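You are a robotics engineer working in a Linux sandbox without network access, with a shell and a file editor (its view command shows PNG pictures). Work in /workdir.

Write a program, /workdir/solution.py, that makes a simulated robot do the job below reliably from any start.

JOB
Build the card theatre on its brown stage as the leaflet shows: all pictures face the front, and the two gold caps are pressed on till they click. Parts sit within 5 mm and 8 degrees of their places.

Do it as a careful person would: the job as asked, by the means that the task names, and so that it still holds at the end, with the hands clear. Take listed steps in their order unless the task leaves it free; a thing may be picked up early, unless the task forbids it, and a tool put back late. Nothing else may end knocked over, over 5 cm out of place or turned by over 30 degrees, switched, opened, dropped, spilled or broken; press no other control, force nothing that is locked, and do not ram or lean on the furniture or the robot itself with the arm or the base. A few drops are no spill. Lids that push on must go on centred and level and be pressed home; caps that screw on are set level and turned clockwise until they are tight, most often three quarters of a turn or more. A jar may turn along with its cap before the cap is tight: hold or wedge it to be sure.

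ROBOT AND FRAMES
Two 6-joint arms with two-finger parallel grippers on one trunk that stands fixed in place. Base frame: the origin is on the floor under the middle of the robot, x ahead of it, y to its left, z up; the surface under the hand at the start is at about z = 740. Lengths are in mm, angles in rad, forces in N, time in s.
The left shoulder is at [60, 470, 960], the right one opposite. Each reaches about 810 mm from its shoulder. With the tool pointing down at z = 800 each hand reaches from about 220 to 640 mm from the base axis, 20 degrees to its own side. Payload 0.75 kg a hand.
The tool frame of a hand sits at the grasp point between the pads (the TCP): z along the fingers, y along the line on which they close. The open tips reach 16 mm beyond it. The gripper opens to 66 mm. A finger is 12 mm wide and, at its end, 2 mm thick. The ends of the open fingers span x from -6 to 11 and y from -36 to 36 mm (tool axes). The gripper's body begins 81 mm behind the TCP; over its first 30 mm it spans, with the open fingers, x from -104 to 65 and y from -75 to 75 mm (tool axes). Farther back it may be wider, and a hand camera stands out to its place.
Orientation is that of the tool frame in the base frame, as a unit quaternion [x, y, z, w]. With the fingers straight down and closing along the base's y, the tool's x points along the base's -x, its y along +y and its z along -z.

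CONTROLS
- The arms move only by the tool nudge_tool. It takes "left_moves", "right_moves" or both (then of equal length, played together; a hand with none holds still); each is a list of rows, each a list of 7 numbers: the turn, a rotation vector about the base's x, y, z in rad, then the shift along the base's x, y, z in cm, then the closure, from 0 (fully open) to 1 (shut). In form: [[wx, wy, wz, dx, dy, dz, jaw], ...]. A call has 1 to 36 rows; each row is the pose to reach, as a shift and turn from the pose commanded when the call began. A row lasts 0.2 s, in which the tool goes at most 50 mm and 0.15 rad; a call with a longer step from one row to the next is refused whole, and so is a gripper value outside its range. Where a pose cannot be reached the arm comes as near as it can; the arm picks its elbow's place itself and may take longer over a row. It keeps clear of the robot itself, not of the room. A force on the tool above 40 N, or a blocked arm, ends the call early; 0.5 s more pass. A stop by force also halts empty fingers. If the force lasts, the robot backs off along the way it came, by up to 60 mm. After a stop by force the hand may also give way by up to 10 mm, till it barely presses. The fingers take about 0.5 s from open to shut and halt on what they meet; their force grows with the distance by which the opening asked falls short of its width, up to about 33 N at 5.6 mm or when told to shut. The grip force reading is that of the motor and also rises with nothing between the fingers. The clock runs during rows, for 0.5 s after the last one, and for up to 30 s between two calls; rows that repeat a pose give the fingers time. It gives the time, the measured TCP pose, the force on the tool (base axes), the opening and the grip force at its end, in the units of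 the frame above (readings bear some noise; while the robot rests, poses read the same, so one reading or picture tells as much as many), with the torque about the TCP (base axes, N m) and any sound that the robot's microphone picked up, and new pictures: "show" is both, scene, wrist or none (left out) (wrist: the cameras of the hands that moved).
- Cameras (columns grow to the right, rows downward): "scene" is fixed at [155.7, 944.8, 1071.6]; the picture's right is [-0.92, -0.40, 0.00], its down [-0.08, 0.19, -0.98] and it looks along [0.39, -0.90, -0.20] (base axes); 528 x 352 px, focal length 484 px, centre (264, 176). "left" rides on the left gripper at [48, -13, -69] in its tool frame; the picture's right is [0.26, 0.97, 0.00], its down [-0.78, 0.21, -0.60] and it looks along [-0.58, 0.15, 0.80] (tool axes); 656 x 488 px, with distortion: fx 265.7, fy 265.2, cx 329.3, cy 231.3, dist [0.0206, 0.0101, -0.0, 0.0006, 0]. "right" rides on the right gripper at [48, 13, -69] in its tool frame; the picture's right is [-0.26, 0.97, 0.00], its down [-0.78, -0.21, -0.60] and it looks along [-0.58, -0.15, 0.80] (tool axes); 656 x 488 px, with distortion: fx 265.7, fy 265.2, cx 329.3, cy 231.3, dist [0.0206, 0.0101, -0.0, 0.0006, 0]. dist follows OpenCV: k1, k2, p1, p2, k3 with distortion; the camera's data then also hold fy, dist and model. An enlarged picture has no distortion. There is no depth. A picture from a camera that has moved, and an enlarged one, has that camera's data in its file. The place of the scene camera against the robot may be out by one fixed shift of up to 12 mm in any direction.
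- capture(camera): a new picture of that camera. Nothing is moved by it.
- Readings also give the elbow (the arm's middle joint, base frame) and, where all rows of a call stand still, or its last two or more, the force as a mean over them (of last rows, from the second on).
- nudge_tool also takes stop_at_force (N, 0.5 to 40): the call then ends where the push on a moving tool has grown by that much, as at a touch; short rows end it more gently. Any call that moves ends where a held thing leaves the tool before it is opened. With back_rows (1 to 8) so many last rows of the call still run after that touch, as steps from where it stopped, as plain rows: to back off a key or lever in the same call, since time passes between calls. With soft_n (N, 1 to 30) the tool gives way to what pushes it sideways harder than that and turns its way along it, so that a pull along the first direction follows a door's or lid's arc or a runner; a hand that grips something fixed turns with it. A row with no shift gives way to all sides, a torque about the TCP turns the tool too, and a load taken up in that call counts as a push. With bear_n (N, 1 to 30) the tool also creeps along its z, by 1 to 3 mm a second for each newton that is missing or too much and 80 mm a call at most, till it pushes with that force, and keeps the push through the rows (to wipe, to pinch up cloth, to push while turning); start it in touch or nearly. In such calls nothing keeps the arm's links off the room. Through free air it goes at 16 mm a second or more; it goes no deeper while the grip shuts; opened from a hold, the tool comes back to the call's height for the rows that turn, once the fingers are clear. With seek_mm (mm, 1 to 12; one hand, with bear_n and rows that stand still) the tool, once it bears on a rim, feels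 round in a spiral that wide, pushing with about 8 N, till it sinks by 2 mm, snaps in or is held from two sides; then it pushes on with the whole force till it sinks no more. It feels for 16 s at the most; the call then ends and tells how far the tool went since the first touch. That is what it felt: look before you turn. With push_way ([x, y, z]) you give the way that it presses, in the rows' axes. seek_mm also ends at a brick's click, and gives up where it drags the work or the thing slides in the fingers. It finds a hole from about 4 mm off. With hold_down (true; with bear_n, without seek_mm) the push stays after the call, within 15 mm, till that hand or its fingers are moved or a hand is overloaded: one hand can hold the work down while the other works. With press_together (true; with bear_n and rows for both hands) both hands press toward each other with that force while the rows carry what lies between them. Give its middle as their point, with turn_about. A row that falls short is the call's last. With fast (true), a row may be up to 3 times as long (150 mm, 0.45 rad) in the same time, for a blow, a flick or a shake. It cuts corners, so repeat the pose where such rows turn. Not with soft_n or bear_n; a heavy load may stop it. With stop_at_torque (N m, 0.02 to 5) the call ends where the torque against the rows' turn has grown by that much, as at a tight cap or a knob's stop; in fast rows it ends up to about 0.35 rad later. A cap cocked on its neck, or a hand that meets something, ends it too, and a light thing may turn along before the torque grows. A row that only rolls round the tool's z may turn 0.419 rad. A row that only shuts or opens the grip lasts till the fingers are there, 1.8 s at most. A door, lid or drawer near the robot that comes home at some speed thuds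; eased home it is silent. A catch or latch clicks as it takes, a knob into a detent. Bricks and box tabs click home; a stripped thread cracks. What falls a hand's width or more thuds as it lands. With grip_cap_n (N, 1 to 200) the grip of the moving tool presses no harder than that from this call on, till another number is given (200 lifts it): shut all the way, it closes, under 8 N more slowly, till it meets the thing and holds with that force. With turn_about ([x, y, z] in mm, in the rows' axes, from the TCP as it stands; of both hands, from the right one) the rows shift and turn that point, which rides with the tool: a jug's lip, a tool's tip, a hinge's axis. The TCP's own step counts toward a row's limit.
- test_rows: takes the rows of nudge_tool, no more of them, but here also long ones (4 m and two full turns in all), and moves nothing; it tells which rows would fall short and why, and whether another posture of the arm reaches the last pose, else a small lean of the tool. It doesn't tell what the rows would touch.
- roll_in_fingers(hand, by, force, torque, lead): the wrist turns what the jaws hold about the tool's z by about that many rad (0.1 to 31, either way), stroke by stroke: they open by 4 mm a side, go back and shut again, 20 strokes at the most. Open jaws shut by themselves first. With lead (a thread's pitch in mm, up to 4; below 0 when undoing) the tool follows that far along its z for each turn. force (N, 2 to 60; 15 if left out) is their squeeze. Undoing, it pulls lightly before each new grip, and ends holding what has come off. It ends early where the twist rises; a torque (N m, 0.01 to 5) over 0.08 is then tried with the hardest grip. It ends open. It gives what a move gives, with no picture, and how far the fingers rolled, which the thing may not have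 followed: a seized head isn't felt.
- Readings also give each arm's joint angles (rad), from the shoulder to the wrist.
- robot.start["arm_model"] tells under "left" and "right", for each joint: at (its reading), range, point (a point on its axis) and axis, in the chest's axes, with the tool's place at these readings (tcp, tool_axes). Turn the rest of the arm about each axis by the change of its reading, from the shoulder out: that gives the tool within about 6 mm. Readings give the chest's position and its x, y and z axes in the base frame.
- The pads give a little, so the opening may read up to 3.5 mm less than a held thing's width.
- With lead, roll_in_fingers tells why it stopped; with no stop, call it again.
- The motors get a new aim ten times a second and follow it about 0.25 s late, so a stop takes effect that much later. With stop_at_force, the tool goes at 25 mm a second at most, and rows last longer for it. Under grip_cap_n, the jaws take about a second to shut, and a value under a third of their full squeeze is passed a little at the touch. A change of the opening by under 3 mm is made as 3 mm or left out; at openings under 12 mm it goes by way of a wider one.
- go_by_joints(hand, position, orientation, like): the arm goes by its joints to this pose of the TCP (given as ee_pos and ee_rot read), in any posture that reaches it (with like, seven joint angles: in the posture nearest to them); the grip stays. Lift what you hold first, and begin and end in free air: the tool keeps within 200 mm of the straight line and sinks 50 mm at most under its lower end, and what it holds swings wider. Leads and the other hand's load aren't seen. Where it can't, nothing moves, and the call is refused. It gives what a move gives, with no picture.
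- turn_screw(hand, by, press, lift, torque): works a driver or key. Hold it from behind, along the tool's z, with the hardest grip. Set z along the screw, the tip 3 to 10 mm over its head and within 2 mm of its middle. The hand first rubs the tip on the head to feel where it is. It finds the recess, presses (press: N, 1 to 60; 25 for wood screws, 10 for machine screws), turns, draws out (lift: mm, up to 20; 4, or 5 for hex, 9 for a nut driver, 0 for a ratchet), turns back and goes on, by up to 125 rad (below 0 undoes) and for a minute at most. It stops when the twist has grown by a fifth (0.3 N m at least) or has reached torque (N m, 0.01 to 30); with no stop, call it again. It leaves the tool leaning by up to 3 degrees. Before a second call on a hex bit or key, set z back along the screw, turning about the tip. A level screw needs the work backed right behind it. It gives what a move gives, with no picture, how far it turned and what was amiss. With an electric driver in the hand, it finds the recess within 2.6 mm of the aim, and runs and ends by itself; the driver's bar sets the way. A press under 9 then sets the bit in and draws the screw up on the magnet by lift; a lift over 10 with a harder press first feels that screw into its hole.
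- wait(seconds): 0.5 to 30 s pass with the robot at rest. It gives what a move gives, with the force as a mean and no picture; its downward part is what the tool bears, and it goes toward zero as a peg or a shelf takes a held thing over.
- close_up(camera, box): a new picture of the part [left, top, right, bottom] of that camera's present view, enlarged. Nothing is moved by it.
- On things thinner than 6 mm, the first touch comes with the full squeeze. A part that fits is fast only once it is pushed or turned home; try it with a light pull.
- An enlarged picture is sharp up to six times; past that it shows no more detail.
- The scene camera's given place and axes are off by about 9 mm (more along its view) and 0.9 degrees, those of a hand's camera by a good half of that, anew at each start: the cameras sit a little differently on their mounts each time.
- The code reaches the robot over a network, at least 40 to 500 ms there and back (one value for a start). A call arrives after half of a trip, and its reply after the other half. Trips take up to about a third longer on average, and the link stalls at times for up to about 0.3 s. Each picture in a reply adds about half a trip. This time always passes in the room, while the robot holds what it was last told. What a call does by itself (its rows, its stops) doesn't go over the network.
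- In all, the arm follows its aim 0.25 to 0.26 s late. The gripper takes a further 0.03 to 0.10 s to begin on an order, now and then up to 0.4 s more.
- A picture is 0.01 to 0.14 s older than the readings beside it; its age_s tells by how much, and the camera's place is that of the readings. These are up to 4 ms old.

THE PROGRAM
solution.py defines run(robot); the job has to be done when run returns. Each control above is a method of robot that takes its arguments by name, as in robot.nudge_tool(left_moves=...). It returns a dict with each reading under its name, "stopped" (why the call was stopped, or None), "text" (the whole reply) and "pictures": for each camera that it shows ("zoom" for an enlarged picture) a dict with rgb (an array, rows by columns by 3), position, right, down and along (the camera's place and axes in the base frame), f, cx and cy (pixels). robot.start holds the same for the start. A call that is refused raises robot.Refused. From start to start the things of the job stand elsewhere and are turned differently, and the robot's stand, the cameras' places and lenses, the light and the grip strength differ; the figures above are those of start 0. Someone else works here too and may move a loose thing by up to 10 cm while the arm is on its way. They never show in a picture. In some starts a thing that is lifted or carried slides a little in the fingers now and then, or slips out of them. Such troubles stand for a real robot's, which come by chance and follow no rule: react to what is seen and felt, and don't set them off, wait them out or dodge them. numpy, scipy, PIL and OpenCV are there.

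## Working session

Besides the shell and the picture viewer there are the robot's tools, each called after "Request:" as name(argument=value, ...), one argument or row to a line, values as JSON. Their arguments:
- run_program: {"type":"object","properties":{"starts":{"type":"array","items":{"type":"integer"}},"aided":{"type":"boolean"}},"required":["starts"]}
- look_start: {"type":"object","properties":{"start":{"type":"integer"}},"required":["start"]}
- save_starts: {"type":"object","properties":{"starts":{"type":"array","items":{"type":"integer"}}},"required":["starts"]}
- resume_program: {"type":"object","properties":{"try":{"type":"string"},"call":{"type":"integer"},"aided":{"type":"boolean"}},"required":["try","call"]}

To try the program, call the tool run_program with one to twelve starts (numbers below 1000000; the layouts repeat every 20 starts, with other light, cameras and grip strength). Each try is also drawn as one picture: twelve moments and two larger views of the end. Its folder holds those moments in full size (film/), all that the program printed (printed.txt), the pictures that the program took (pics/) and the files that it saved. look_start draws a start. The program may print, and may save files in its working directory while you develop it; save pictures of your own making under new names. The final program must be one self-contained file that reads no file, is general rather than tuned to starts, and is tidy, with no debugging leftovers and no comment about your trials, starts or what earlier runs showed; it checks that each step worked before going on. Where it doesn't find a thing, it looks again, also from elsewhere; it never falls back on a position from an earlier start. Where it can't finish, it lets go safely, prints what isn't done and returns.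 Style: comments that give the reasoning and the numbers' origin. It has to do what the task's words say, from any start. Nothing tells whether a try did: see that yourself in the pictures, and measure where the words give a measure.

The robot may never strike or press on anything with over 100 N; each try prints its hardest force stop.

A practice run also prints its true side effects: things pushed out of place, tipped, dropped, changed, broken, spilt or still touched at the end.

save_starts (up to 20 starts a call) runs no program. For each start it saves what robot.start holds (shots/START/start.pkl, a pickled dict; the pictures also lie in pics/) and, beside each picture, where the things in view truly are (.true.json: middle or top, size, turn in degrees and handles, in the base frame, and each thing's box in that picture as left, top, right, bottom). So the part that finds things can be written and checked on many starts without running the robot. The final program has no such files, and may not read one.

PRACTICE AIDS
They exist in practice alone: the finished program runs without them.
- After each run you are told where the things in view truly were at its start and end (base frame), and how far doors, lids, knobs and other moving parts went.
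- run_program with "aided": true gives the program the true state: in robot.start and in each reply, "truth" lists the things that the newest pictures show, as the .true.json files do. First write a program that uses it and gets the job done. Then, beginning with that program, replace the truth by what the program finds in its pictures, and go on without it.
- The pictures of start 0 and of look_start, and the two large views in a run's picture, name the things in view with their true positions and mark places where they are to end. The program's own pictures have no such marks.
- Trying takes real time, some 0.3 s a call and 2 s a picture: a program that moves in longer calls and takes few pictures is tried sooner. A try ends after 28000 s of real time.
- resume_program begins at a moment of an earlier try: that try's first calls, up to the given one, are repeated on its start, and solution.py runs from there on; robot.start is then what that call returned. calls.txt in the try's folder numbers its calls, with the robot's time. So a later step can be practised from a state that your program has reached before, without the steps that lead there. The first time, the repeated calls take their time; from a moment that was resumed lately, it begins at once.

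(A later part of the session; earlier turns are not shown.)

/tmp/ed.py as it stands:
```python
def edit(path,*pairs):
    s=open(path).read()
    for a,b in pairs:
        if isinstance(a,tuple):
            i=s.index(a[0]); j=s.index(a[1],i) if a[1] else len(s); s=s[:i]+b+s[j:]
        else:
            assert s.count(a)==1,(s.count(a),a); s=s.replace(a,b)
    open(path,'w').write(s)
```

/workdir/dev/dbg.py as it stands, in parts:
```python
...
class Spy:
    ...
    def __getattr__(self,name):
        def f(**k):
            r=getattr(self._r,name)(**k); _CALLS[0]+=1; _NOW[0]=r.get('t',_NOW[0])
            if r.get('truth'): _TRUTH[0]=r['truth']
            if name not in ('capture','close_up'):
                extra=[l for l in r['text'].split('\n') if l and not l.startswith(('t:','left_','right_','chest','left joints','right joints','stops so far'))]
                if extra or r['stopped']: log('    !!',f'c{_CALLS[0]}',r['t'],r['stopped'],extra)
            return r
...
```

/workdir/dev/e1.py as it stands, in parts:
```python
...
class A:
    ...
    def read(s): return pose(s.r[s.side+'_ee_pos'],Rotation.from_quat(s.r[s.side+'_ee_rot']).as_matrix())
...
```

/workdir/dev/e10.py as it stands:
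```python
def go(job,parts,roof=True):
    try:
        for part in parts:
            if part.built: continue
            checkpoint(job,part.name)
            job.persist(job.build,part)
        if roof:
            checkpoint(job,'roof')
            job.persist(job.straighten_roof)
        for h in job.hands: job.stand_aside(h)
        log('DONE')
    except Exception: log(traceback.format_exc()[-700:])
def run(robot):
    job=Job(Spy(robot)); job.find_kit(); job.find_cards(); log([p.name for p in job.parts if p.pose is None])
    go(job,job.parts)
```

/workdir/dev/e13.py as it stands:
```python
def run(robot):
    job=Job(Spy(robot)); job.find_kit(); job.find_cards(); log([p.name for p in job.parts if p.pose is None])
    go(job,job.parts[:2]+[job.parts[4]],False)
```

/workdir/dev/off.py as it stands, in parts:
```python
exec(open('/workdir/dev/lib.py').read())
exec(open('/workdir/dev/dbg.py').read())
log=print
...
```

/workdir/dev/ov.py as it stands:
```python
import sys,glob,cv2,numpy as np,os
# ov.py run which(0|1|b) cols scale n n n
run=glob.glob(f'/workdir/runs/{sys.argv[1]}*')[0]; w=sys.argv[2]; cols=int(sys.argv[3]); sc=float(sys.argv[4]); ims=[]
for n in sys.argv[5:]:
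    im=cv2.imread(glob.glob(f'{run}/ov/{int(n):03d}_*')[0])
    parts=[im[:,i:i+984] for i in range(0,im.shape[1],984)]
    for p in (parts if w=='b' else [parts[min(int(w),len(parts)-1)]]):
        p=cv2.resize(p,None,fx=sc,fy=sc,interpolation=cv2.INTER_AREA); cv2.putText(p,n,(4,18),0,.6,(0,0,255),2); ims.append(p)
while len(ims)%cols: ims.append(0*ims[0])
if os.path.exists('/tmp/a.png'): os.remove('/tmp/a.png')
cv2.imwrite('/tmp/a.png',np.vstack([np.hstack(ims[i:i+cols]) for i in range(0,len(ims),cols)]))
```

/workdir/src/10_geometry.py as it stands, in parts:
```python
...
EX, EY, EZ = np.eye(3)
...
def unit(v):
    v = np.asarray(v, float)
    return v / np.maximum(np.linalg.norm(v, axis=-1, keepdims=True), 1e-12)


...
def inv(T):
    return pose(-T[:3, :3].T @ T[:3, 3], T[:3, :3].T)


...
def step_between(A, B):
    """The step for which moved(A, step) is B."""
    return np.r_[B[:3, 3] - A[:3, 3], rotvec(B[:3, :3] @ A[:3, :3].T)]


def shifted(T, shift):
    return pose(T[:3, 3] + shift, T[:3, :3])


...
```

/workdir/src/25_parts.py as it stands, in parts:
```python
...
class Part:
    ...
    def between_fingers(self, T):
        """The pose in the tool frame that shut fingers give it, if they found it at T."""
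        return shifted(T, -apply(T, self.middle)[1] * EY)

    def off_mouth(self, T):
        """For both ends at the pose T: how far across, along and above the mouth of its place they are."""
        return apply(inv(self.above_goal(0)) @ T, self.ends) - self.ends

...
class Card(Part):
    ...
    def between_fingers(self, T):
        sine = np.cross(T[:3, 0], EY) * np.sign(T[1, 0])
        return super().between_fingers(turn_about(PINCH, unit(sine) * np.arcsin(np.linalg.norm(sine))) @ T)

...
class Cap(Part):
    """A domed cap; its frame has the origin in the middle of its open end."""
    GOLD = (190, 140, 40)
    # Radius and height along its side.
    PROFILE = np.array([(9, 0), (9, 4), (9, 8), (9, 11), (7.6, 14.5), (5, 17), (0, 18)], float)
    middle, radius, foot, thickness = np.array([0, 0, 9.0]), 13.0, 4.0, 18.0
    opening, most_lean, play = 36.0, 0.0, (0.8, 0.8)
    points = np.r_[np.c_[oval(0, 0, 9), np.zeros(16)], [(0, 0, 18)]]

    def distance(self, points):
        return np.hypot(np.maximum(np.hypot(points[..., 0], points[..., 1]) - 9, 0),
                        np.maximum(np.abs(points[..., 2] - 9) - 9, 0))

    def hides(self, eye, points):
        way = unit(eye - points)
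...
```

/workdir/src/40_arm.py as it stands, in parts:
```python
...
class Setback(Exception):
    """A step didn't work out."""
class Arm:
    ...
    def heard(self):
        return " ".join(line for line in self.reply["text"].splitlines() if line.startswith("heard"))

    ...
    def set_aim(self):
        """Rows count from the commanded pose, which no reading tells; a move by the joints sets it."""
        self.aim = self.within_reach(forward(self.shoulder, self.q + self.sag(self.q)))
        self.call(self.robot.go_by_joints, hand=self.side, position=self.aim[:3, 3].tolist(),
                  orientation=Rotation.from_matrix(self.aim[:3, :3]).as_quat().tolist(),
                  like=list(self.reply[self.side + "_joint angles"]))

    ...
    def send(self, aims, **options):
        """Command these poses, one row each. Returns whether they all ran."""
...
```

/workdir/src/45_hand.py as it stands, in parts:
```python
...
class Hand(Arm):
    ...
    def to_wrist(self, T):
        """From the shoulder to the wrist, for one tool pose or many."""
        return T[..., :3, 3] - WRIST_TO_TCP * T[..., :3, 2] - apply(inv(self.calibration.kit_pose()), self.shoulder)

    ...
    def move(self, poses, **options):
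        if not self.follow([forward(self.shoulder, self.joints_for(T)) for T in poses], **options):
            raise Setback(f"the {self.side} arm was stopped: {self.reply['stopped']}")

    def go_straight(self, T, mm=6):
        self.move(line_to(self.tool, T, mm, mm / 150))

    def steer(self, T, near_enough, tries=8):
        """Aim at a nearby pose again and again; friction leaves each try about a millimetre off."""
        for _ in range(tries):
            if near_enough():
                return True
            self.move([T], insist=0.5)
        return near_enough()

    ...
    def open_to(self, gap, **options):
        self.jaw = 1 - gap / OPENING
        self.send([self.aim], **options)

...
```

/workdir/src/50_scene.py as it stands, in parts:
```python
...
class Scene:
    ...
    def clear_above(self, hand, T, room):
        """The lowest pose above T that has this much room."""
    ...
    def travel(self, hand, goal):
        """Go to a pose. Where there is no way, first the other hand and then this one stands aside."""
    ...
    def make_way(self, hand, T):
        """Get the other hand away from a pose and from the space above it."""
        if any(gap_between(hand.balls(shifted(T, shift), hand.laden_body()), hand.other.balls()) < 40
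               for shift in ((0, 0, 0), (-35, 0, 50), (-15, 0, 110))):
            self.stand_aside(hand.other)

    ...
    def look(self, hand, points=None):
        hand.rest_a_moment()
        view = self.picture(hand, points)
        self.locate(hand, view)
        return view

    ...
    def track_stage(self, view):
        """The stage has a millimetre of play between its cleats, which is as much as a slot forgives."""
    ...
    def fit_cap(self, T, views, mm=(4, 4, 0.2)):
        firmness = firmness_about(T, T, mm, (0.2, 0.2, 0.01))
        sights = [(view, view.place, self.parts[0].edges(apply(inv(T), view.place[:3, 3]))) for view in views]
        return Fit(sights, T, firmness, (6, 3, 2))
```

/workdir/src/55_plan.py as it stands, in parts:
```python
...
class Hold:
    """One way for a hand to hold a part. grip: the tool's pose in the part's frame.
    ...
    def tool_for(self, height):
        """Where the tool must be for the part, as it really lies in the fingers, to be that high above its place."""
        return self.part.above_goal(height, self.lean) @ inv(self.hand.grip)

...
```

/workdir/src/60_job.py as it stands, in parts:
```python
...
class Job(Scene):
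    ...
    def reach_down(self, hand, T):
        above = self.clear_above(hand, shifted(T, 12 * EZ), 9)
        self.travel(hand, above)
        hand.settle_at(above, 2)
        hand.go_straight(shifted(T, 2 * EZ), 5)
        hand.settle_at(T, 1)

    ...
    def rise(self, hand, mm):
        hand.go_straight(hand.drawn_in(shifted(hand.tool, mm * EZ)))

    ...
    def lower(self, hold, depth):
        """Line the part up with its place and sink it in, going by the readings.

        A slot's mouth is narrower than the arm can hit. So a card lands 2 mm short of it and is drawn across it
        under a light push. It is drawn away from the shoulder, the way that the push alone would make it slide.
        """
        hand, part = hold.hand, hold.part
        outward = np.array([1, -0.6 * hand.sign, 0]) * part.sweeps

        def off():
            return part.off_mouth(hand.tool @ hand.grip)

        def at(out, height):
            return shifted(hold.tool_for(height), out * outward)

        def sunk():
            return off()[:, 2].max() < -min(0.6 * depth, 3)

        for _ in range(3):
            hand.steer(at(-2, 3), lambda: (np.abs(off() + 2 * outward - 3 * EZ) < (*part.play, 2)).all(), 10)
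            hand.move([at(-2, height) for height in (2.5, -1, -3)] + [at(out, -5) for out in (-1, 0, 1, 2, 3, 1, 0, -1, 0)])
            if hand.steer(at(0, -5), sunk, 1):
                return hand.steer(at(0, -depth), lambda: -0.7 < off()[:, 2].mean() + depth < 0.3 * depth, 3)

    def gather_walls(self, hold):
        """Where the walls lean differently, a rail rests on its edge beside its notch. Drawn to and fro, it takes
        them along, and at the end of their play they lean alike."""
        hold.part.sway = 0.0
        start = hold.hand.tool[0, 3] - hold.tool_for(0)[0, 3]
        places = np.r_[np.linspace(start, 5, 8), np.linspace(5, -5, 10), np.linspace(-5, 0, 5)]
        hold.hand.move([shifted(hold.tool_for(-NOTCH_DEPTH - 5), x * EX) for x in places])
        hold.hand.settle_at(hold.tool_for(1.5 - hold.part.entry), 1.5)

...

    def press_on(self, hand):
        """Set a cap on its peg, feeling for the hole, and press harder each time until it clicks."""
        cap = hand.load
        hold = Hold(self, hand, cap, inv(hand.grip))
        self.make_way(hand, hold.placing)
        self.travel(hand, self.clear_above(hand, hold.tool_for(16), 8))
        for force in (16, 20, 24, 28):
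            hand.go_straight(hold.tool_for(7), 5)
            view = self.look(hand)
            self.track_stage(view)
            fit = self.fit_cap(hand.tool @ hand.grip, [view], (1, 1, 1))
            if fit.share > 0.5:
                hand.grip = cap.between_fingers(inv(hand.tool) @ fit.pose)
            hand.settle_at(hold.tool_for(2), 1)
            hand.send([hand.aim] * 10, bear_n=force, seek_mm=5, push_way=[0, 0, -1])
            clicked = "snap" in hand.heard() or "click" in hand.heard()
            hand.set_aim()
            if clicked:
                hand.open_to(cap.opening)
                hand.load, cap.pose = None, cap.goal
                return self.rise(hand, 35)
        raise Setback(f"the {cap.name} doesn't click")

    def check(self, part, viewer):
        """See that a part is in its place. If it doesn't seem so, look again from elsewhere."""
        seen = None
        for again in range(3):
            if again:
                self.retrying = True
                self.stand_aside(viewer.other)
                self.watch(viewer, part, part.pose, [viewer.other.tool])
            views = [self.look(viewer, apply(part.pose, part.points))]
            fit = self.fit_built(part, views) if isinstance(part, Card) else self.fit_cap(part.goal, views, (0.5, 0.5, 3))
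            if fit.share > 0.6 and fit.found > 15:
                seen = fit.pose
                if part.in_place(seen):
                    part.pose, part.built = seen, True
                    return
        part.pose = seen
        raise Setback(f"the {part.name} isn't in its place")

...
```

```bash
cd /workdir && awk '/^== right cap/,0' runs/029_start2/log.txt | sed -n '7,20p' | sed 's/  */ /g' | cut -c1-330; grep -h '!!' runs/029_start*/log.txt | sed 's/.*!! c[0-9]* [0-9.]* //; s/[0-9.]\+/N/g' | sort | uniq -c | cut -c1-330; grep -B1 snap runs/029_start3/log.txt | cut -c1-300
```

```text
 loc r OK f266 n1 369 0.89 [-0.3 0.6 0.3 0.1 -0.1 0.1] 
 stage [(112, 0.95), (297, 0.99)] [0.58, 0.19, 0.01]
 cap #20 ev0.00 28 0.93 [-60. -33.7 25. ] [-0.4 -0.1 0.5]
 steer r False 4 [ 0.8 -0.2 2.6 0.8 -0.2 2.6] [ 0.7 -0.3 0.6 0.2 -0.1 0.2] s569 c58 t67 gap 16.6 F [11.9, 9.5, -2.3]
 !! c59 85.4 None ['the right tool went since the first touch: [2.8, -1.4, -3.6]']
 loc r OK f266 n1 404 0.98 [ 0.1 -0. 0.2 0.1 0.1 -0.2] 
 stage [(115, 0.97), (293, 0.99)] [-0.19, -0.1, -0.03]
 cap #21 ev0.00 21 0.72 [-59.8 -34.5 24.2] [ 0.7 -0.1 0.6]
 steer r True 1 [ 0.1 -0. 2.7 0.1 -0. 2.7] [ 0.1 -0.1 0.7 0.1 -0. 0. ] s568 c64 t90 gap 16.6 F [3.4, 1.5, 3.8]
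 !! c65 97.9 stopped in row 10 (right hand): it sank and bears again, or is held from two sides; the commanded pose is now the measured one ['the right tool went since the first touch: [1.8, -0.8, -7.1]', 'stopped in row 10 (right hand): it sank and bears again, or is held from two sides; the commanded pose is now the measured o
 loc r OK f266 n1 398 0.98 [ 0.2 -0. 0.2 0. -0. 0. ] 
 stage [(115, 0.98), (291, 0.99)] [-0.18, -0.1, -0.03]
 cap #22 ev0.00 22 0.71 [-58.8 -35.4 24. ] [ 0.1 -0.2 0. ]
 steer r True 3 [0.5 0.4 2.6 0.5 0.4 2.6] [ 0.4 0.4 0.6 -0. -0.2 -0. ] s568 c72 t105 gap 16.6 F [8.0, 6.6, 0.8]
      1 None ['the left tool went since the first touch: [-N, -N, -N]']
     12 None ['the left tool went since the first touch: [-N, N, N]']
      2 None ['the left tool went since the first touch: [N, N, -N]']
      2 None ['the right tool went since the first touch: [-N, -N, -N]']
      3 None ['the right tool went since the first touch: [-N, -N, N]']
      2 None ['the right tool went since the first touch: [N, -N, -N]']
      3 None ['the right tool went since the first touch: [N, N, -N]']
      1 stopped in row N (left hand): it sank and bears again, or is held from two sides; the commanded pose is now the measured one ['the left tool went since the first touch: [-N, -N, -N]', 'stopped in row N (left hand): it sank and bears again, or is held from two sides; the commanded pose is now the measured one']
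      2 stopped in row N (left hand): it sank and bears again, or is held from two sides; the commanded pose is now the measured one ['the left tool went since the first touch: [-N, N, -N]', 'stopped in row N (left hand): it sank and bears again, or is held from two sides; the commanded pose is now the measured one']
      2 stopped in row N (left hand): it sank and bears again, or is held from two sides; the commanded pose is now the measured one ['the left tool went since the first touch: [N, N, -N]', 'stopped in row N (left hand): it sank and bears again, or is held from two sides; the commanded pose is now the measured one']
      3 stopped in row N (right hand): it sank and bears again, or is held from two sides; the commanded pose is now the measured one ['the right tool went since the first touch: [-N, -N, -N]', 'stopped in row N (right hand): it sank and bears again, or is held from two sides; the commanded pose is now the measured one']
      4 stopped in row N (right hand): it sank and bears again, or is held from two sides; the commanded pose is now the measured one ['the right tool went since the first touch: [N, -N, -N]', 'stopped in row N (right hand): it sank and bears again, or is held from two sides; the commanded pose is now the measured one']
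      1 stopped in row N (right hand): it sank and bears again, or is held from two sides; the commanded pose is now the measured one ['the right tool went since the first touch: [N, N, -N]', 'heard: snap', 'stopped in row N (right hand): it sank and bears again, or is held from two sides; the commanded pose is now the measured 
      3 stopped in row N (right hand): it sank and bears again, or is held from two sides; the commanded pose is now the measured one ['the right tool went since the first touch: [N, N, -N]', 'stopped in row N (right hand): it sank and bears again, or is held from two sides; the commanded pose is now the measured one']
     steer r False 4 [-1.1 -0.5  1.4 -1.1 -0.5  1.4] [-1.  -0.5 -0.6 -0.   0.2  0.1] s554 c51 t59 gap 16.6 F [-6.3, -8.3, 1.7]
    !! c52 63.6 stopped in row 10 (right hand): it sank and bears again, or is held from two sides; the commanded pose is now the measured one ['the right tool went since the first touch: [0.1, 0.4, -1.7]', 'heard: snap', 'stopped in row 10 (right hand): it sank and bears again, or is held from two 
```

```bash
cd /workdir && for s in 2 3; do grep -h '!!' runs/029_start$s/log.txt | sed 's/.*!! \(c[0-9]*\) [0-9.]* \(....\).*first touch: \(\[[^]]*\]\).*/\1 \2 \3/' | tr '\n' ';'; echo; done; grep "cap #" runs/029_start2/log.txt | sed -n '4,30p' | sed 's/ev0.00//; s/  */ /g; s/cap //' | tr '\n' ';'; python3 dev/ov.py 029_start2 0 3 1 20 23 36; python3 -c "
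import cv2,numpy as np
a=cv2.imread('/tmp/a.png'); cv2.imwrite('/tmp/a.png',np.hstack([a[130:430,i*984+300:i*984+700][::-1,::-1] for i in range(3)]))"
```

```text
c59 None [2.8, -1.4, -3.6];c65 stop [1.8, -0.8, -7.1];c73 stop [2.0, -1.5, -9.2];c82 stop [0.0, -4.4, -6.0];c97 stop [0.4, -3.5, -5.7];c104 stop [8.8, 1.8, -7.6];c113 stop [-6.4, -5.5, -6.8];c119 stop [-6.9, -2.1, -6.1];c136 stop [-6.9, -5.5, -6.0];c142 stop [6.8, 0.4, -5.5];c151 None [6.9, 2.3, -3.9];c160 None [2.3, -2.3, -4.2];c177 None [-1.5, -1.8, 0.3];c183 stop [7.3, 2.2, -5.1];c192 None [5.8, 1.6, -4.6];c198 None [-4.2, -1.5, -4.5];c215 None [0.1, 0.3, -0.4];c224 None [-5.9, -3.4, -3.8];c233 None [-3.4, -4.0, 0.1];c242 None [-3.1, -4.0, 0.2];
c52 stop [0.1, 0.4, -1.7];c78 stop [2.1, 0.4, -9.4];c87 stop [-1.3, 2.1, -7.3];c96 stop [-6.2, 6.3, -6.5];c104 stop [-26.5, -10.8, -11.0];c121 None [0.5, 2.7, -4.7];c130 None [0.9, 0.7, -0.1];c139 stop [2.3, 0.2, -6.4];c148 None [-2.9, -1.2, -0.6];c165 None [-2.2, 3.3, 0.1];c174 None [-5.6, 1.6, 0.2];c180 None [-5.7, 1.3, 0.2];c186 None [-5.4, 1.1, 0.1];c200 None [-5.2, 1.5, 0.2];c206 None [-5.9, 1.1, 0.0];c213 None [-5.7, 1.4, 0.3];c222 None [-4.1, 1.2, 0.1];c237 None [-5.7, 1.4, 0.2];c246 None [-1.7, 1.8, 0.1];c252 None [-4.8, 1.8, 0.1];c261 None [-5.0, 1.2, 0.2];
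 #20 28 0.93 [-60. -33.7 25. ] [-0.4 -0.1 0.5]; #21 21 0.72 [-59.8 -34.5 24.2] [ 0.7 -0.1 0.6]; #22 22 0.71 [-58.8 -35.4 24. ] [ 0.1 -0.2 0. ]; #23 23 0.79 [-58.4 -36.4 25.1] [ 0.8 -0.6 1.7]; #24 24 0.77 [-60.5 -36.4 22.2] [-0.8 -0.3 0.8]; #25 23 0.79 [-59.8 -34.7 25. ] [-0. -0.4 0.4]; #26 20 0.65 [-60.8 -35. 23.2] [ 0.7 -0.6 0.3]; #27 21 0.72 [-60.6 -33.9 24.8] [ 0.4 -0.7 0.2]; #28 20 0.71 [-60.2 -36.3 23.4] [ 0.1 -0.7 -0.1]; #29 22 0.79 [-60.9 -35.2 25.7] [-0. -0.8 0.2]; #30 21 0.84 [-59.7 -33. 26.9] [-0.1 -0.8 0.1]; #31 21 0.78 [-63.8 -35.8 22.5] [-0.1 -0.6 0.6]; #32 22 0.81 [-60.5 -35.9 23. ] [-0.1 -0.6 0.2]; #33 22 0.79 [-60.7 -32.7 24.8] [-0.2 -0.5 0.2]; #34 24 0.83 [-60.9 -36.8 23.1] [-0.1 -0.7 0.3]; #35 24 0.83 [-59.9 -35.8 24.1] [-0. -0.5 0.4]; #36 22 0.85 [-59.8 -35.4 25. ] [-0.3 -0.6 0.4]; #37 21 0.84 [-58.9 -33.8 27.1] [-0.2 -0.6 0.2]; #38 17 0.57 [-60.4 -34. 24.7] [-0.7 -0.9 -0.7]; #39 16 0.57 [-59.6 -34.3 25.1] [-0.1 -0.9 0. ];
```

View /tmp/a.png

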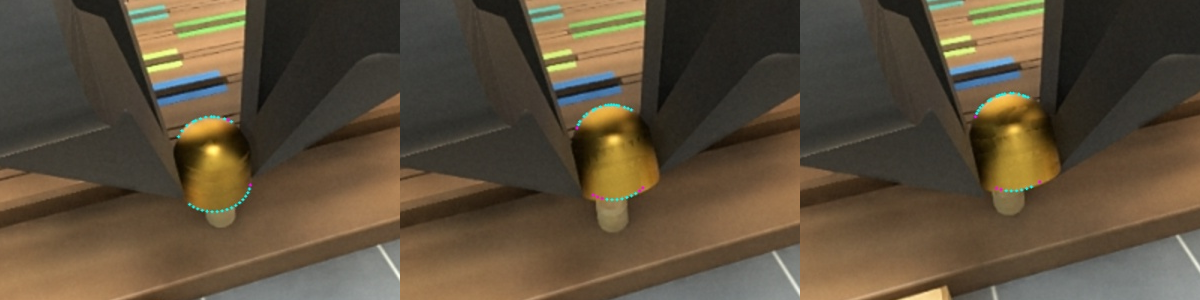

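```bash
cd /workdir && cat > /tmp/t.py <<'E'
exec(open('/workdir/dev/ed.py').read())
edit('/workdir/src/60_job.py',
(('    def press_on(self, hand):','    def check(self'),
'''    def press_on(self, hand):
        """Set a cap on its peg and press harder and harder until it clicks.

        A firm push beside the hole would turn it between the fingertips, so it first has to sink under a light one.
        """
        cap, taken_at = hand.load, hand.load.pose @ inv(hand.grip)
        hold = Hold(self, hand, cap, inv(hand.grip))
        self.make_way(hand, hold.placing)
        self.travel(hand, self.clear_above(hand, hold.tool_for(16), 8))
        for _ in range(3):
            hand.go_straight(hold.tool_for(5), 5)
            view = self.look(hand)
            self.track_stage(view)
            fit = self.fit_cap(hand.tool @ cap.between_fingers(hand.grip), [view], (1, 1, 0.6))
            if fit.share > 0.5:
                hand.grip = inv(hand.tool) @ fit.pose
            if self.lower(hold, 4):
                start = hand.tool
                for force in (18, 24, 30):
                    hand.send([hand.aim] * 10, bear_n=force, push_way=[0, 0, -1])
                    clicked = "snap" in hand.heard() or "click" in hand.heard()
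                    hand.set_aim()
                    if clicked:
                        hand.open_to(cap.opening)
                        hand.load, cap.pose = None, cap.goal
                        return self.rise(hand, 35)
                    if np.linalg.norm(step_between(start, hand.tool)[:2]) > 5:
                        break
                break
        # Back on the mat it stands level again.
        self.rise(hand, 25)
        self.reach_down(hand, shifted(taken_at, EZ))
        hand.open_to(cap.opening)
        hand.load = None
        raise Setback(f"the {cap.name} doesn't click")

'''),
(('        """Line the part up with its place','    def gather_walls'),
'''        """Line the part up with its place and sink it in. Returns whether it went in, going by the readings.

        A slot's mouth is narrower than the arm can hit. So a part lands 2 mm short of it and is drawn across it
        under a light push, first away from the shoulder, the way that the push alone would make it slide.
        """
        hand, part = hold.hand, hold.part
        outward = unit(hand.to_wrist(hand.tool) * [1, 1, 0]) if isinstance(part, Cap) else (1, -0.5 * hand.sign, 0)
        outward = np.multiply(outward, not isinstance(part, RoofCard))

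        def off():
            return part.off_mouth(hand.tool @ hand.grip)

        def at(out, height):
            return shifted(hold.tool_for(height), out * outward)

        def sunk():
            return off()[:, 2].max() < -min(0.6 * depth, 3)

        for _ in range(3):
            hand.steer(at(-2, 3), lambda: (np.abs(off() + 2 * outward - 3 * EZ) < (*part.play, 2)).all(), 10)
            hand.move([at(-2, height) for height in (2.5, -1, -3)] + [at(out, -5) for out in (-1, 0, 1, 2, 3, 1, 0, -1, 0)])
            if hand.steer(at(0, -5), sunk, 1):
                hand.steer(at(0, -depth), lambda: -0.7 < off()[:, 2].mean() + depth < min(0.3 * depth, 2), 3)
                return True
        return False

'''))
edit('/workdir/src/25_parts.py',('36.0, 0.0, (0.8, 0.8)','36.0, 0.0, (0.6, 0.6)'))
edit('/workdir/dev/dbg.py',("'stops so far'))]","'stops so far','stopped in row'))]"))
E
python3 /tmp/t.py; sed -i 's/job.parts\[:2\]+\[job.parts\[4\]\]/job.parts/; s/,False)/)/' dev/e13.py; dev/build.sh dev/dbg.py dev/e10.py
```

```text
2026 solution.py
```

Request:
run_program(
  starts=[3,2,4,0],
)

```text
start 3: the program ran to its end; ended at 1196 s after 807 calls; force stops 1, the hardest at 40 N; side effects: none; picture: runs/030_start3/film.png
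truly, at the start (base frame, mm): blue waves card middle [490.0, 352.0, 775.0], turned -90.0 degrees; teal waves card middle [490.0, -177.0, 779.0], turned -90.0 degrees; duck figure middle [490.0, 239.0, 790.0], turned -90.0 degrees; frog figure middle [490.0, -257.0, 787.0], turned -90.0 degrees; boat figure middle [490.0, -317.0, 797.0], turned -90.0 degrees; reeds card middle [545.0, 247.0, 800.0], turned -90.0 degrees; reeds card middle [545.0, -177.0, 800.0], turned -90.0 degrees; blossom tree middle [543.0, 347.0, 808.0], turned -90.0 degrees; autumn tree middle [543.0, -277.0, 808.0], turned -90.0 degrees; backdrop middle [708.0, 307.0, 827.0], turned -90.0 degrees; curtain arch middle [713.0, -237.0, 827.0], turned -90.0 degrees; roof rail middle [600.0, 307.0, 773.0], turned -90.0 degrees; roof rail middle [600.0, -237.0, 773.0], turned -90.0 degrees; purple bunting card middle [655.0, 307.0, 779.0], turned -90.0 degrees; cream bunting card middle [655.0, -237.0, 779.0], turned -90.0 degrees; footlight cap middle [475.0, 119.0, 765.0], turned -90.0 degrees
truly, at the end (base frame, mm): blue waves card middle [588.0, 21.0, 781.0], turned -93.0 degrees; teal waves card middle [650.0, 17.0, 785.0], turned -93.0 degrees; duck figure middle [609.0, 39.0, 796.0], turned -93.0 degrees; frog figure middle [607.0, -10.0, 795.0], turned -93.0 degrees; boat figure middle [671.0, 9.0, 804.0], turned -93.0 degrees; reeds card middle [632.0, 78.0, 804.0], turned -93.0 degrees; reeds card middle [626.0, -38.0, 808.0], turned -93.0 degrees; blossom tree middle [545.0, 347.0, 808.0], turned -90.0 degrees; autumn tree middle [516.0, -117.0, 771.0], turned 89.0 degrees; backdrop middle [710.0, 307.0, 827.0], turned -90.0 degrees; curtain arch middle [713.0, -237.0, 827.0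], turned -90.0 degrees; roof rail middle [600.0, 307.0, 773.0], turned -90.0 degrees; roof rail middle [600.0, -237.0, 773.0], turned -90.0 degrees; purple bunting card middle [655.0, 307.0, 779.0], turned -90.0 degrees; cream bunting card middle [655.0, -237.0, 779.0], turned -90.0 degrees; footlight cap middle [541.0, 58.0, 779.0], turned -93.0 degrees
Trying again: the right cap doesn't click
Trying again: the autumn tree isn't in its place
Trying again: the autumn tree isn't to be seen
Trying again: the autumn tree isn't to be seen
Trying again: the autumn tree isn't to be seen

start 2: the program ran to its end; ended at 1609 s after 1168 calls; force stops 0; side effects: th rail r is still touched; picture: runs/030_start2/film.png
truly, at the start (base frame, mm): blue waves card middle [490.0, 252.0, 775.0], turned -90.0 degrees; teal waves card middle [490.0, -277.0, 779.0], turned -90.0 degrees; duck figure middle [490.0, 139.0, 790.0], turned -90.0 degrees; reeds card middle [545.0, 147.0, 800.0], turned -90.0 degrees; reeds card middle [545.0, -277.0, 800.0], turned -90.0 degrees; blossom tree middle [543.0, 247.0, 808.0], turned -90.0 degrees; autumn tree middle [543.0, -377.0, 808.0], turned -90.0 degrees; backdrop middle [708.0, 207.0, 827.0], turned -90.0 degrees; curtain arch middle [713.0, -337.0, 827.0], turned -90.0 degrees; roof rail middle [600.0, 207.0, 773.0], turned -90.0 degrees; roof rail middle [600.0, -337.0, 773.0], turned -90.0 degrees; purple bunting card middle [655.0, 207.0, 779.0], turned -90.0 degrees; cream bunting card middle [655.0, -337.0, 779.0], turned -90.0 degrees; footlight cap middle [460.0, 27.0, 765.0], turned 95.0 degrees; footlight cap middle [475.0, -138.0, 765.0], turned 69.0 degrees; theatre board middle [600.0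, -65.0, 757.0], turned -90.0 degrees
truly, at the end (base frame, mm): blue waves card middle [587.0, -65.0, 776.0], turned -90.0 degrees; teal waves card middle [650.0, -65.0, 780.0], turned -90.0 degrees; duck figure middle [609.0, -45.0, 791.0], turned -90.0 degrees; frog figure middle [608.0, -95.0, 788.0], turned -90.0 degrees; boat figure middle [671.0, -73.0, 798.0], turned -90.0 degrees; reeds card middle [630.0, -7.0, 801.0], turned -90.0 degrees; reeds card middle [631.0, -122.0, 801.0], turned -90.0 degrees; blossom tree middle [670.0, -14.0, 809.0], turned -90.0 degrees; autumn tree middle [669.0, -123.0, 809.0], turned -90.0 degrees; backdrop middle [692.0, -66.0, 828.0], turned -90.0 degrees; curtain arch middle [563.0, -65.0, 828.0], turned -90.0 degrees; roof rail middle [600.0, 207.0, 773.0], turned -90.0 degrees; roof rail middle [631.0, -144.0, 916.0], turned 180.0 degrees; purple bunting card middle [655.0, 207.0, 779.0], turned -90.0 degrees; cream bunting card middle [655.0, -337.0, 779.0], turned -90.0 degrees; footlight cap middle [540.0, -29.0, 776.0], turned 101.0 degrees
Trying again: the left cap is no longer where it was
Trying again: the right rail doesn't go in
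Trying again: the right rail doesn't go in
Trying again: the right rail doesn't go in
Trying again: the right rail doesn't go in

start 4: the program ran to its end; ended at 433 s after 301 calls; force stops 5, the hardest at 40 N; side effects: th wave back is still touched; picture: runs/030_start4/film.png
truly, at the start (base frame, mm): blue waves card middle [490.0, 352.0, 775.0], turned -90.0 degrees; teal waves card middle [490.0, -177.0, 779.0], turned -90.0 degrees; duck figure middle [490.0, 239.0, 790.0], turned -90.0 degrees; frog figure middle [490.0, -257.0, 787.0], turned -90.0 degrees; boat figure middle [490.0, -317.0, 797.0], turned -90.0 degrees; reeds card middle [545.0, 247.0, 800.0], turned -90.0 degrees; reeds card middle [545.0, -177.0, 800.0], turned -90.0 degrees; blossom tree middle [543.0, 347.0, 808.0], turned -90.0 degrees; autumn tree middle [543.0, -277.0, 808.0], turned -90.0 degrees; backdrop middle [708.0, 307.0, 827.0], turned -90.0 degrees; curtain arch middle [713.0, -237.0, 827.0], turned -90.0 degrees; roof rail middle [600.0, 307.0, 773.0], turned -90.0 degrees; roof rail middle [600.0, -237.0, 773.0], turned -90.0 degrees; purple bunting card middle [655.0, 307.0, 779.0], turned -90.0 degrees; cream bunting card middle [655.0, -237.0, 779.0], turned -90.0 degrees; footlight cap middle [476.0, 68.0, 765.0], turned 57.0 degrees
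truly, at the end (base frame, mm): blue waves card middle [588.0, 34.0, 776.0], turned -89.0 degrees; teal waves card middle [655.0, 31.0, 822.0], turned -89.0 degrees; duck figure middle [490.0, 239.0, 790.0], turned -90.0 degrees; frog figure middle [490.0, -257.0, 787.0], turned -90.0 degrees; boat figure middle [490.0, -317.0, 797.0], turned -90.0 degrees; reeds card middle [545.0, 247.0, 800.0], turned -90.0 degrees; reeds card middle [545.0, -177.0, 800.0], turned -90.0 degrees; blossom tree middle [543.0, 347.0, 808.0], turned -90.0 degrees; autumn tree middle [543.0, -277.0, 808.0], turned -90.0 degrees; backdrop middle [708.0, 307.0, 827.0], turned -90.0 degrees; curtain arch middle [713.0, -237.0, 827.0], turned -90.0 degrees; roof rail middle [600.0, 307.0, 773.0], turned -90.0 degrees; roof rail middle [600.0, -237.0, 773.0], turned -90.0 degrees; purple bunting card middle [655.0, 307.0, 779.0], turned -90.0 degrees; cream bunting card middle [655.0, -237.0, 779.0], turned -90.0 degrees; footlight cap middle [539.0, 69.0, 776.0], turned 58.0 degrees
Trying again: the left arm was stopped: stopped in row 10 (left hand): the force on the tool passed its limit at 40 N (the readings are from after the stop); the commanded pose is now the measured one
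Trying again: the left arm was stopped: stopped in row 10 (left hand): the force on the tool passed its limit at 40 N (the readings are from after the stop); the commanded pose is now the measured one
Trying again: the left arm was stopped: stopped in row 9 (left hand): the force on the tool passed its limit at 40 N (the readings are from after the stop); the commanded pose is now the measured one
Trying again: the left arm was stopped: stopped in row 8 (left hand): the force on the tool passed its limit at 40 N (the readings are from after the stop); the commanded pose is now the measured one

start 0: the program ran to its end; ended at 959 s after 670 calls; force stops 0; side effects: none; picture: runs/030_start0/film.png
truly, at the start (base frame, mm): blue waves card middle [440.0, 402.0, 775.0], turned -90.0 degrees; teal waves card middle [440.0, -127.0, 779.0], turned -90.0 degrees; duck figure middle [440.0, 289.0, 790.0], turned -90.0 degrees; frog figure middle [440.0, -207.0, 787.0], turned -90.0 degrees; boat figure middle [440.0, -267.0, 797.0], turned -90.0 degrees; reeds card middle [495.0, 297.0, 800.0], turned -90.0 degrees; reeds card middle [495.0, -127.0, 800.0], turned -90.0 degrees; blossom tree middle [493.0, 397.0, 808.0], turned -90.0 degrees; autumn tree middle [493.0, -227.0, 808.0], turned -90.0 degrees; backdrop middle [658.0, 357.0, 827.0], turned -90.0 degrees; curtain arch middle [663.0, -187.0, 827.0], turned -90.0 degrees; roof rail middle [550.0, 357.0, 773.0], turned -90.0 degrees; roof rail middle [550.0, -187.0, 773.0], turned -90.0 degrees; purple bunting card middle [605.0, 357.0, 779.0], turned -90.0 degrees; cream bunting card middle [605.0, -187.0, 779.0], turned -90.0 degrees; footlight cap middle [407.0, 178.0, 765.0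], turned -80.0 degrees
truly, at the end (base frame, mm): blue waves card middle [539.0, 84.0, 776.0], turned -89.0 degrees; teal waves card middle [601.0, 85.0, 780.0], turned -89.0 degrees; duck figure middle [559.0, 103.0, 791.0], turned -90.0 degrees; frog figure middle [560.0, 55.0, 788.0], turned -89.0 degrees; boat figure middle [623.0, 77.0, 798.0], turned -90.0 degrees; reeds card middle [580.0, 142.0, 801.0], turned -89.0 degrees; reeds card middle [582.0, 27.0, 801.0], turned -89.0 degrees; blossom tree middle [493.0, 397.0, 808.0], turned -90.0 degrees; autumn tree middle [625.0, 37.0, 811.0], turned -89.0 degrees; backdrop middle [658.0, 357.0, 827.0], turned -90.0 degrees; curtain arch middle [663.0, -187.0, 827.0], turned -90.0 degrees; roof rail middle [550.0, 357.0, 773.0], turned -90.0 degrees; roof rail middle [550.0, -187.0, 773.0], turned -90.0 degrees; purple bunting card middle [605.0, 357.0, 779.0], turned -90.0 degrees; cream bunting card middle [605.0, -187.0, 779.0], turned -90.0 degrees; footlight cap middle [490.0, 118.0, 776.0], turned -77.0 degrees
Trying again: the autumn tree isn't in its place
Trying again: the autumn tree isn't to be seen
Trying again: the autumn tree isn't to be seen
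Trying again: the autumn tree isn't to be seen
```

```bash
cd /workdir && ls && wc -l src/*.py && cat dev/sum.sh && dev/sum.sh 030 | cut -c1-220 | tail -60
```

```text
dev
pics
runs
shots
solution.py
src
start0
  121 src/10_geometry.py
  137 src/20_kit.py
  308 src/25_parts.py
  247 src/30_vision.py
  105 src/40_arm.py
  147 src/45_hand.py
  390 src/50_scene.py
  116 src/55_plan.py
  330 src/60_job.py
 1901 total
#!/bin/bash
# dev/sum.sh RUNNO : compact summary of the logs
for d in /workdir/runs/$1_start*; do echo "--- $(basename $d)"; grep -E "SETBACK|!!|Error|DONE" $d/log.txt | grep -v "heard: snap'\]" | cut -c1-${2:-150} | head -${3:-14}; done
--- 030_start0
SETBACK the autumn tree isn't in its place c470 check < build < persist < go < run < <module> < _run_code < _run_module_as_main
SETBACK the autumn tree isn't to be seen c520 fetch < build < persist < go < run < <module> < _run_code < _run_module_as_main
SETBACK the autumn tree isn't to be seen c570 fetch < build < persist < go < run < <module> < _run_code < _run_module_as_main
SETBACK the autumn tree isn't to be seen c620 fetch < build < persist < go < run < <module> < _run_code < _run_module_as_main
SETBACK the autumn tree isn't to be seen c670 fetch < build < persist < go < run < <module> < _run_code < _run_module_as_main
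--- 030_start2
SETBACK the left cap is no longer where it was c72 take < fetch < build < persist < go < run < <module> < _run_code < _run_module_as_main
SETBACK the right rail doesn't go in c781 slide_in < build < persist < go < run < <module> < _run_code < _run_module_as_main
SETBACK the right rail doesn't go in c881 slide_in < build < persist < go < run < <module> < _run_code < _run_module_as_main
SETBACK the right rail doesn't go in c979 slide_in < build < persist < go < run < <module> < _run_code < _run_module_as_main
SETBACK the right rail doesn't go in c1071 slide_in < build < persist < go < run < <module> < _run_code < _run_module_as_main
SETBACK the right rail doesn't go in c1168 slide_in < build < persist < go < run < <module> < _run_code < _run_module_as_main
--- 030_start3
    !! c60 75.4 stopped in row 10 (right hand): the force on the tool passed its limit at 40 N (the readings are from after the stop); the commanded p
SETBACK the right cap doesn't click c68 press_on < build < persist < go < run < <module> < _run_code < _run_module_as_main
SETBACK the autumn tree isn't in its place c607 check < build < persist < go < run < <module> < _run_code < _run_module_as_main
SETBACK the autumn tree isn't to be seen c657 fetch < build < persist < go < run < <module> < _run_code < _run_module_as_main
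SETBACK the autumn tree isn't to be seen c707 fetch < build < persist < go < run < <module> < _run_code < _run_module_as_main
SETBACK the autumn tree isn't to be seen c757 fetch < build < persist < go < run < <module> < _run_code < _run_module_as_main
SETBACK the autumn tree isn't to be seen c807 fetch < build < persist < go < run < <module> < _run_code < _run_module_as_main
--- 030_start4
    !! c176 264.1 stopped in row 10 (left hand): the force on the tool passed its limit at 40 N (the readings are from after the stop); the commanded 
SETBACK the left arm was stopped: stopped in row 10 (left hand): the force on the tool passed its limit at 40 N (the readings are from after the stop)
    !! c221 322.1 stopped in row 10 (left hand): the force on the tool passed its limit at 40 N (the readings are from after the stop); the commanded 
SETBACK the left arm was stopped: stopped in row 10 (left hand): the force on the tool passed its limit at 40 N (the readings are from after the stop)
    !! c244 355.3 stopped in row 9 (left hand): the force on the tool passed its limit at 40 N (the readings are from after the stop); the commanded p
SETBACK the left arm was stopped: stopped in row 9 (left hand): the force on the tool passed its limit at 40 N (the readings are from after the stop);
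    !! c278 400.0 stopped in row 8 (left hand): the force on the tool passed its limit at 40 N (the readings are from after the stop); the commanded p
SETBACK the left arm was stopped: stopped in row 8 (left hand): the force on the tool passed its limit at 40 N (the readings are from after the stop);
    !! c301 433.2 stopped in row 9 (left hand): the force on the tool passed its limit at 40 N (the readings are from after the stop); the commanded p
SETBACK the left arm was stopped: stopped in row 9 (left hand): the force on the tool passed its limit at 40 N (the readings are from after the stop);
```

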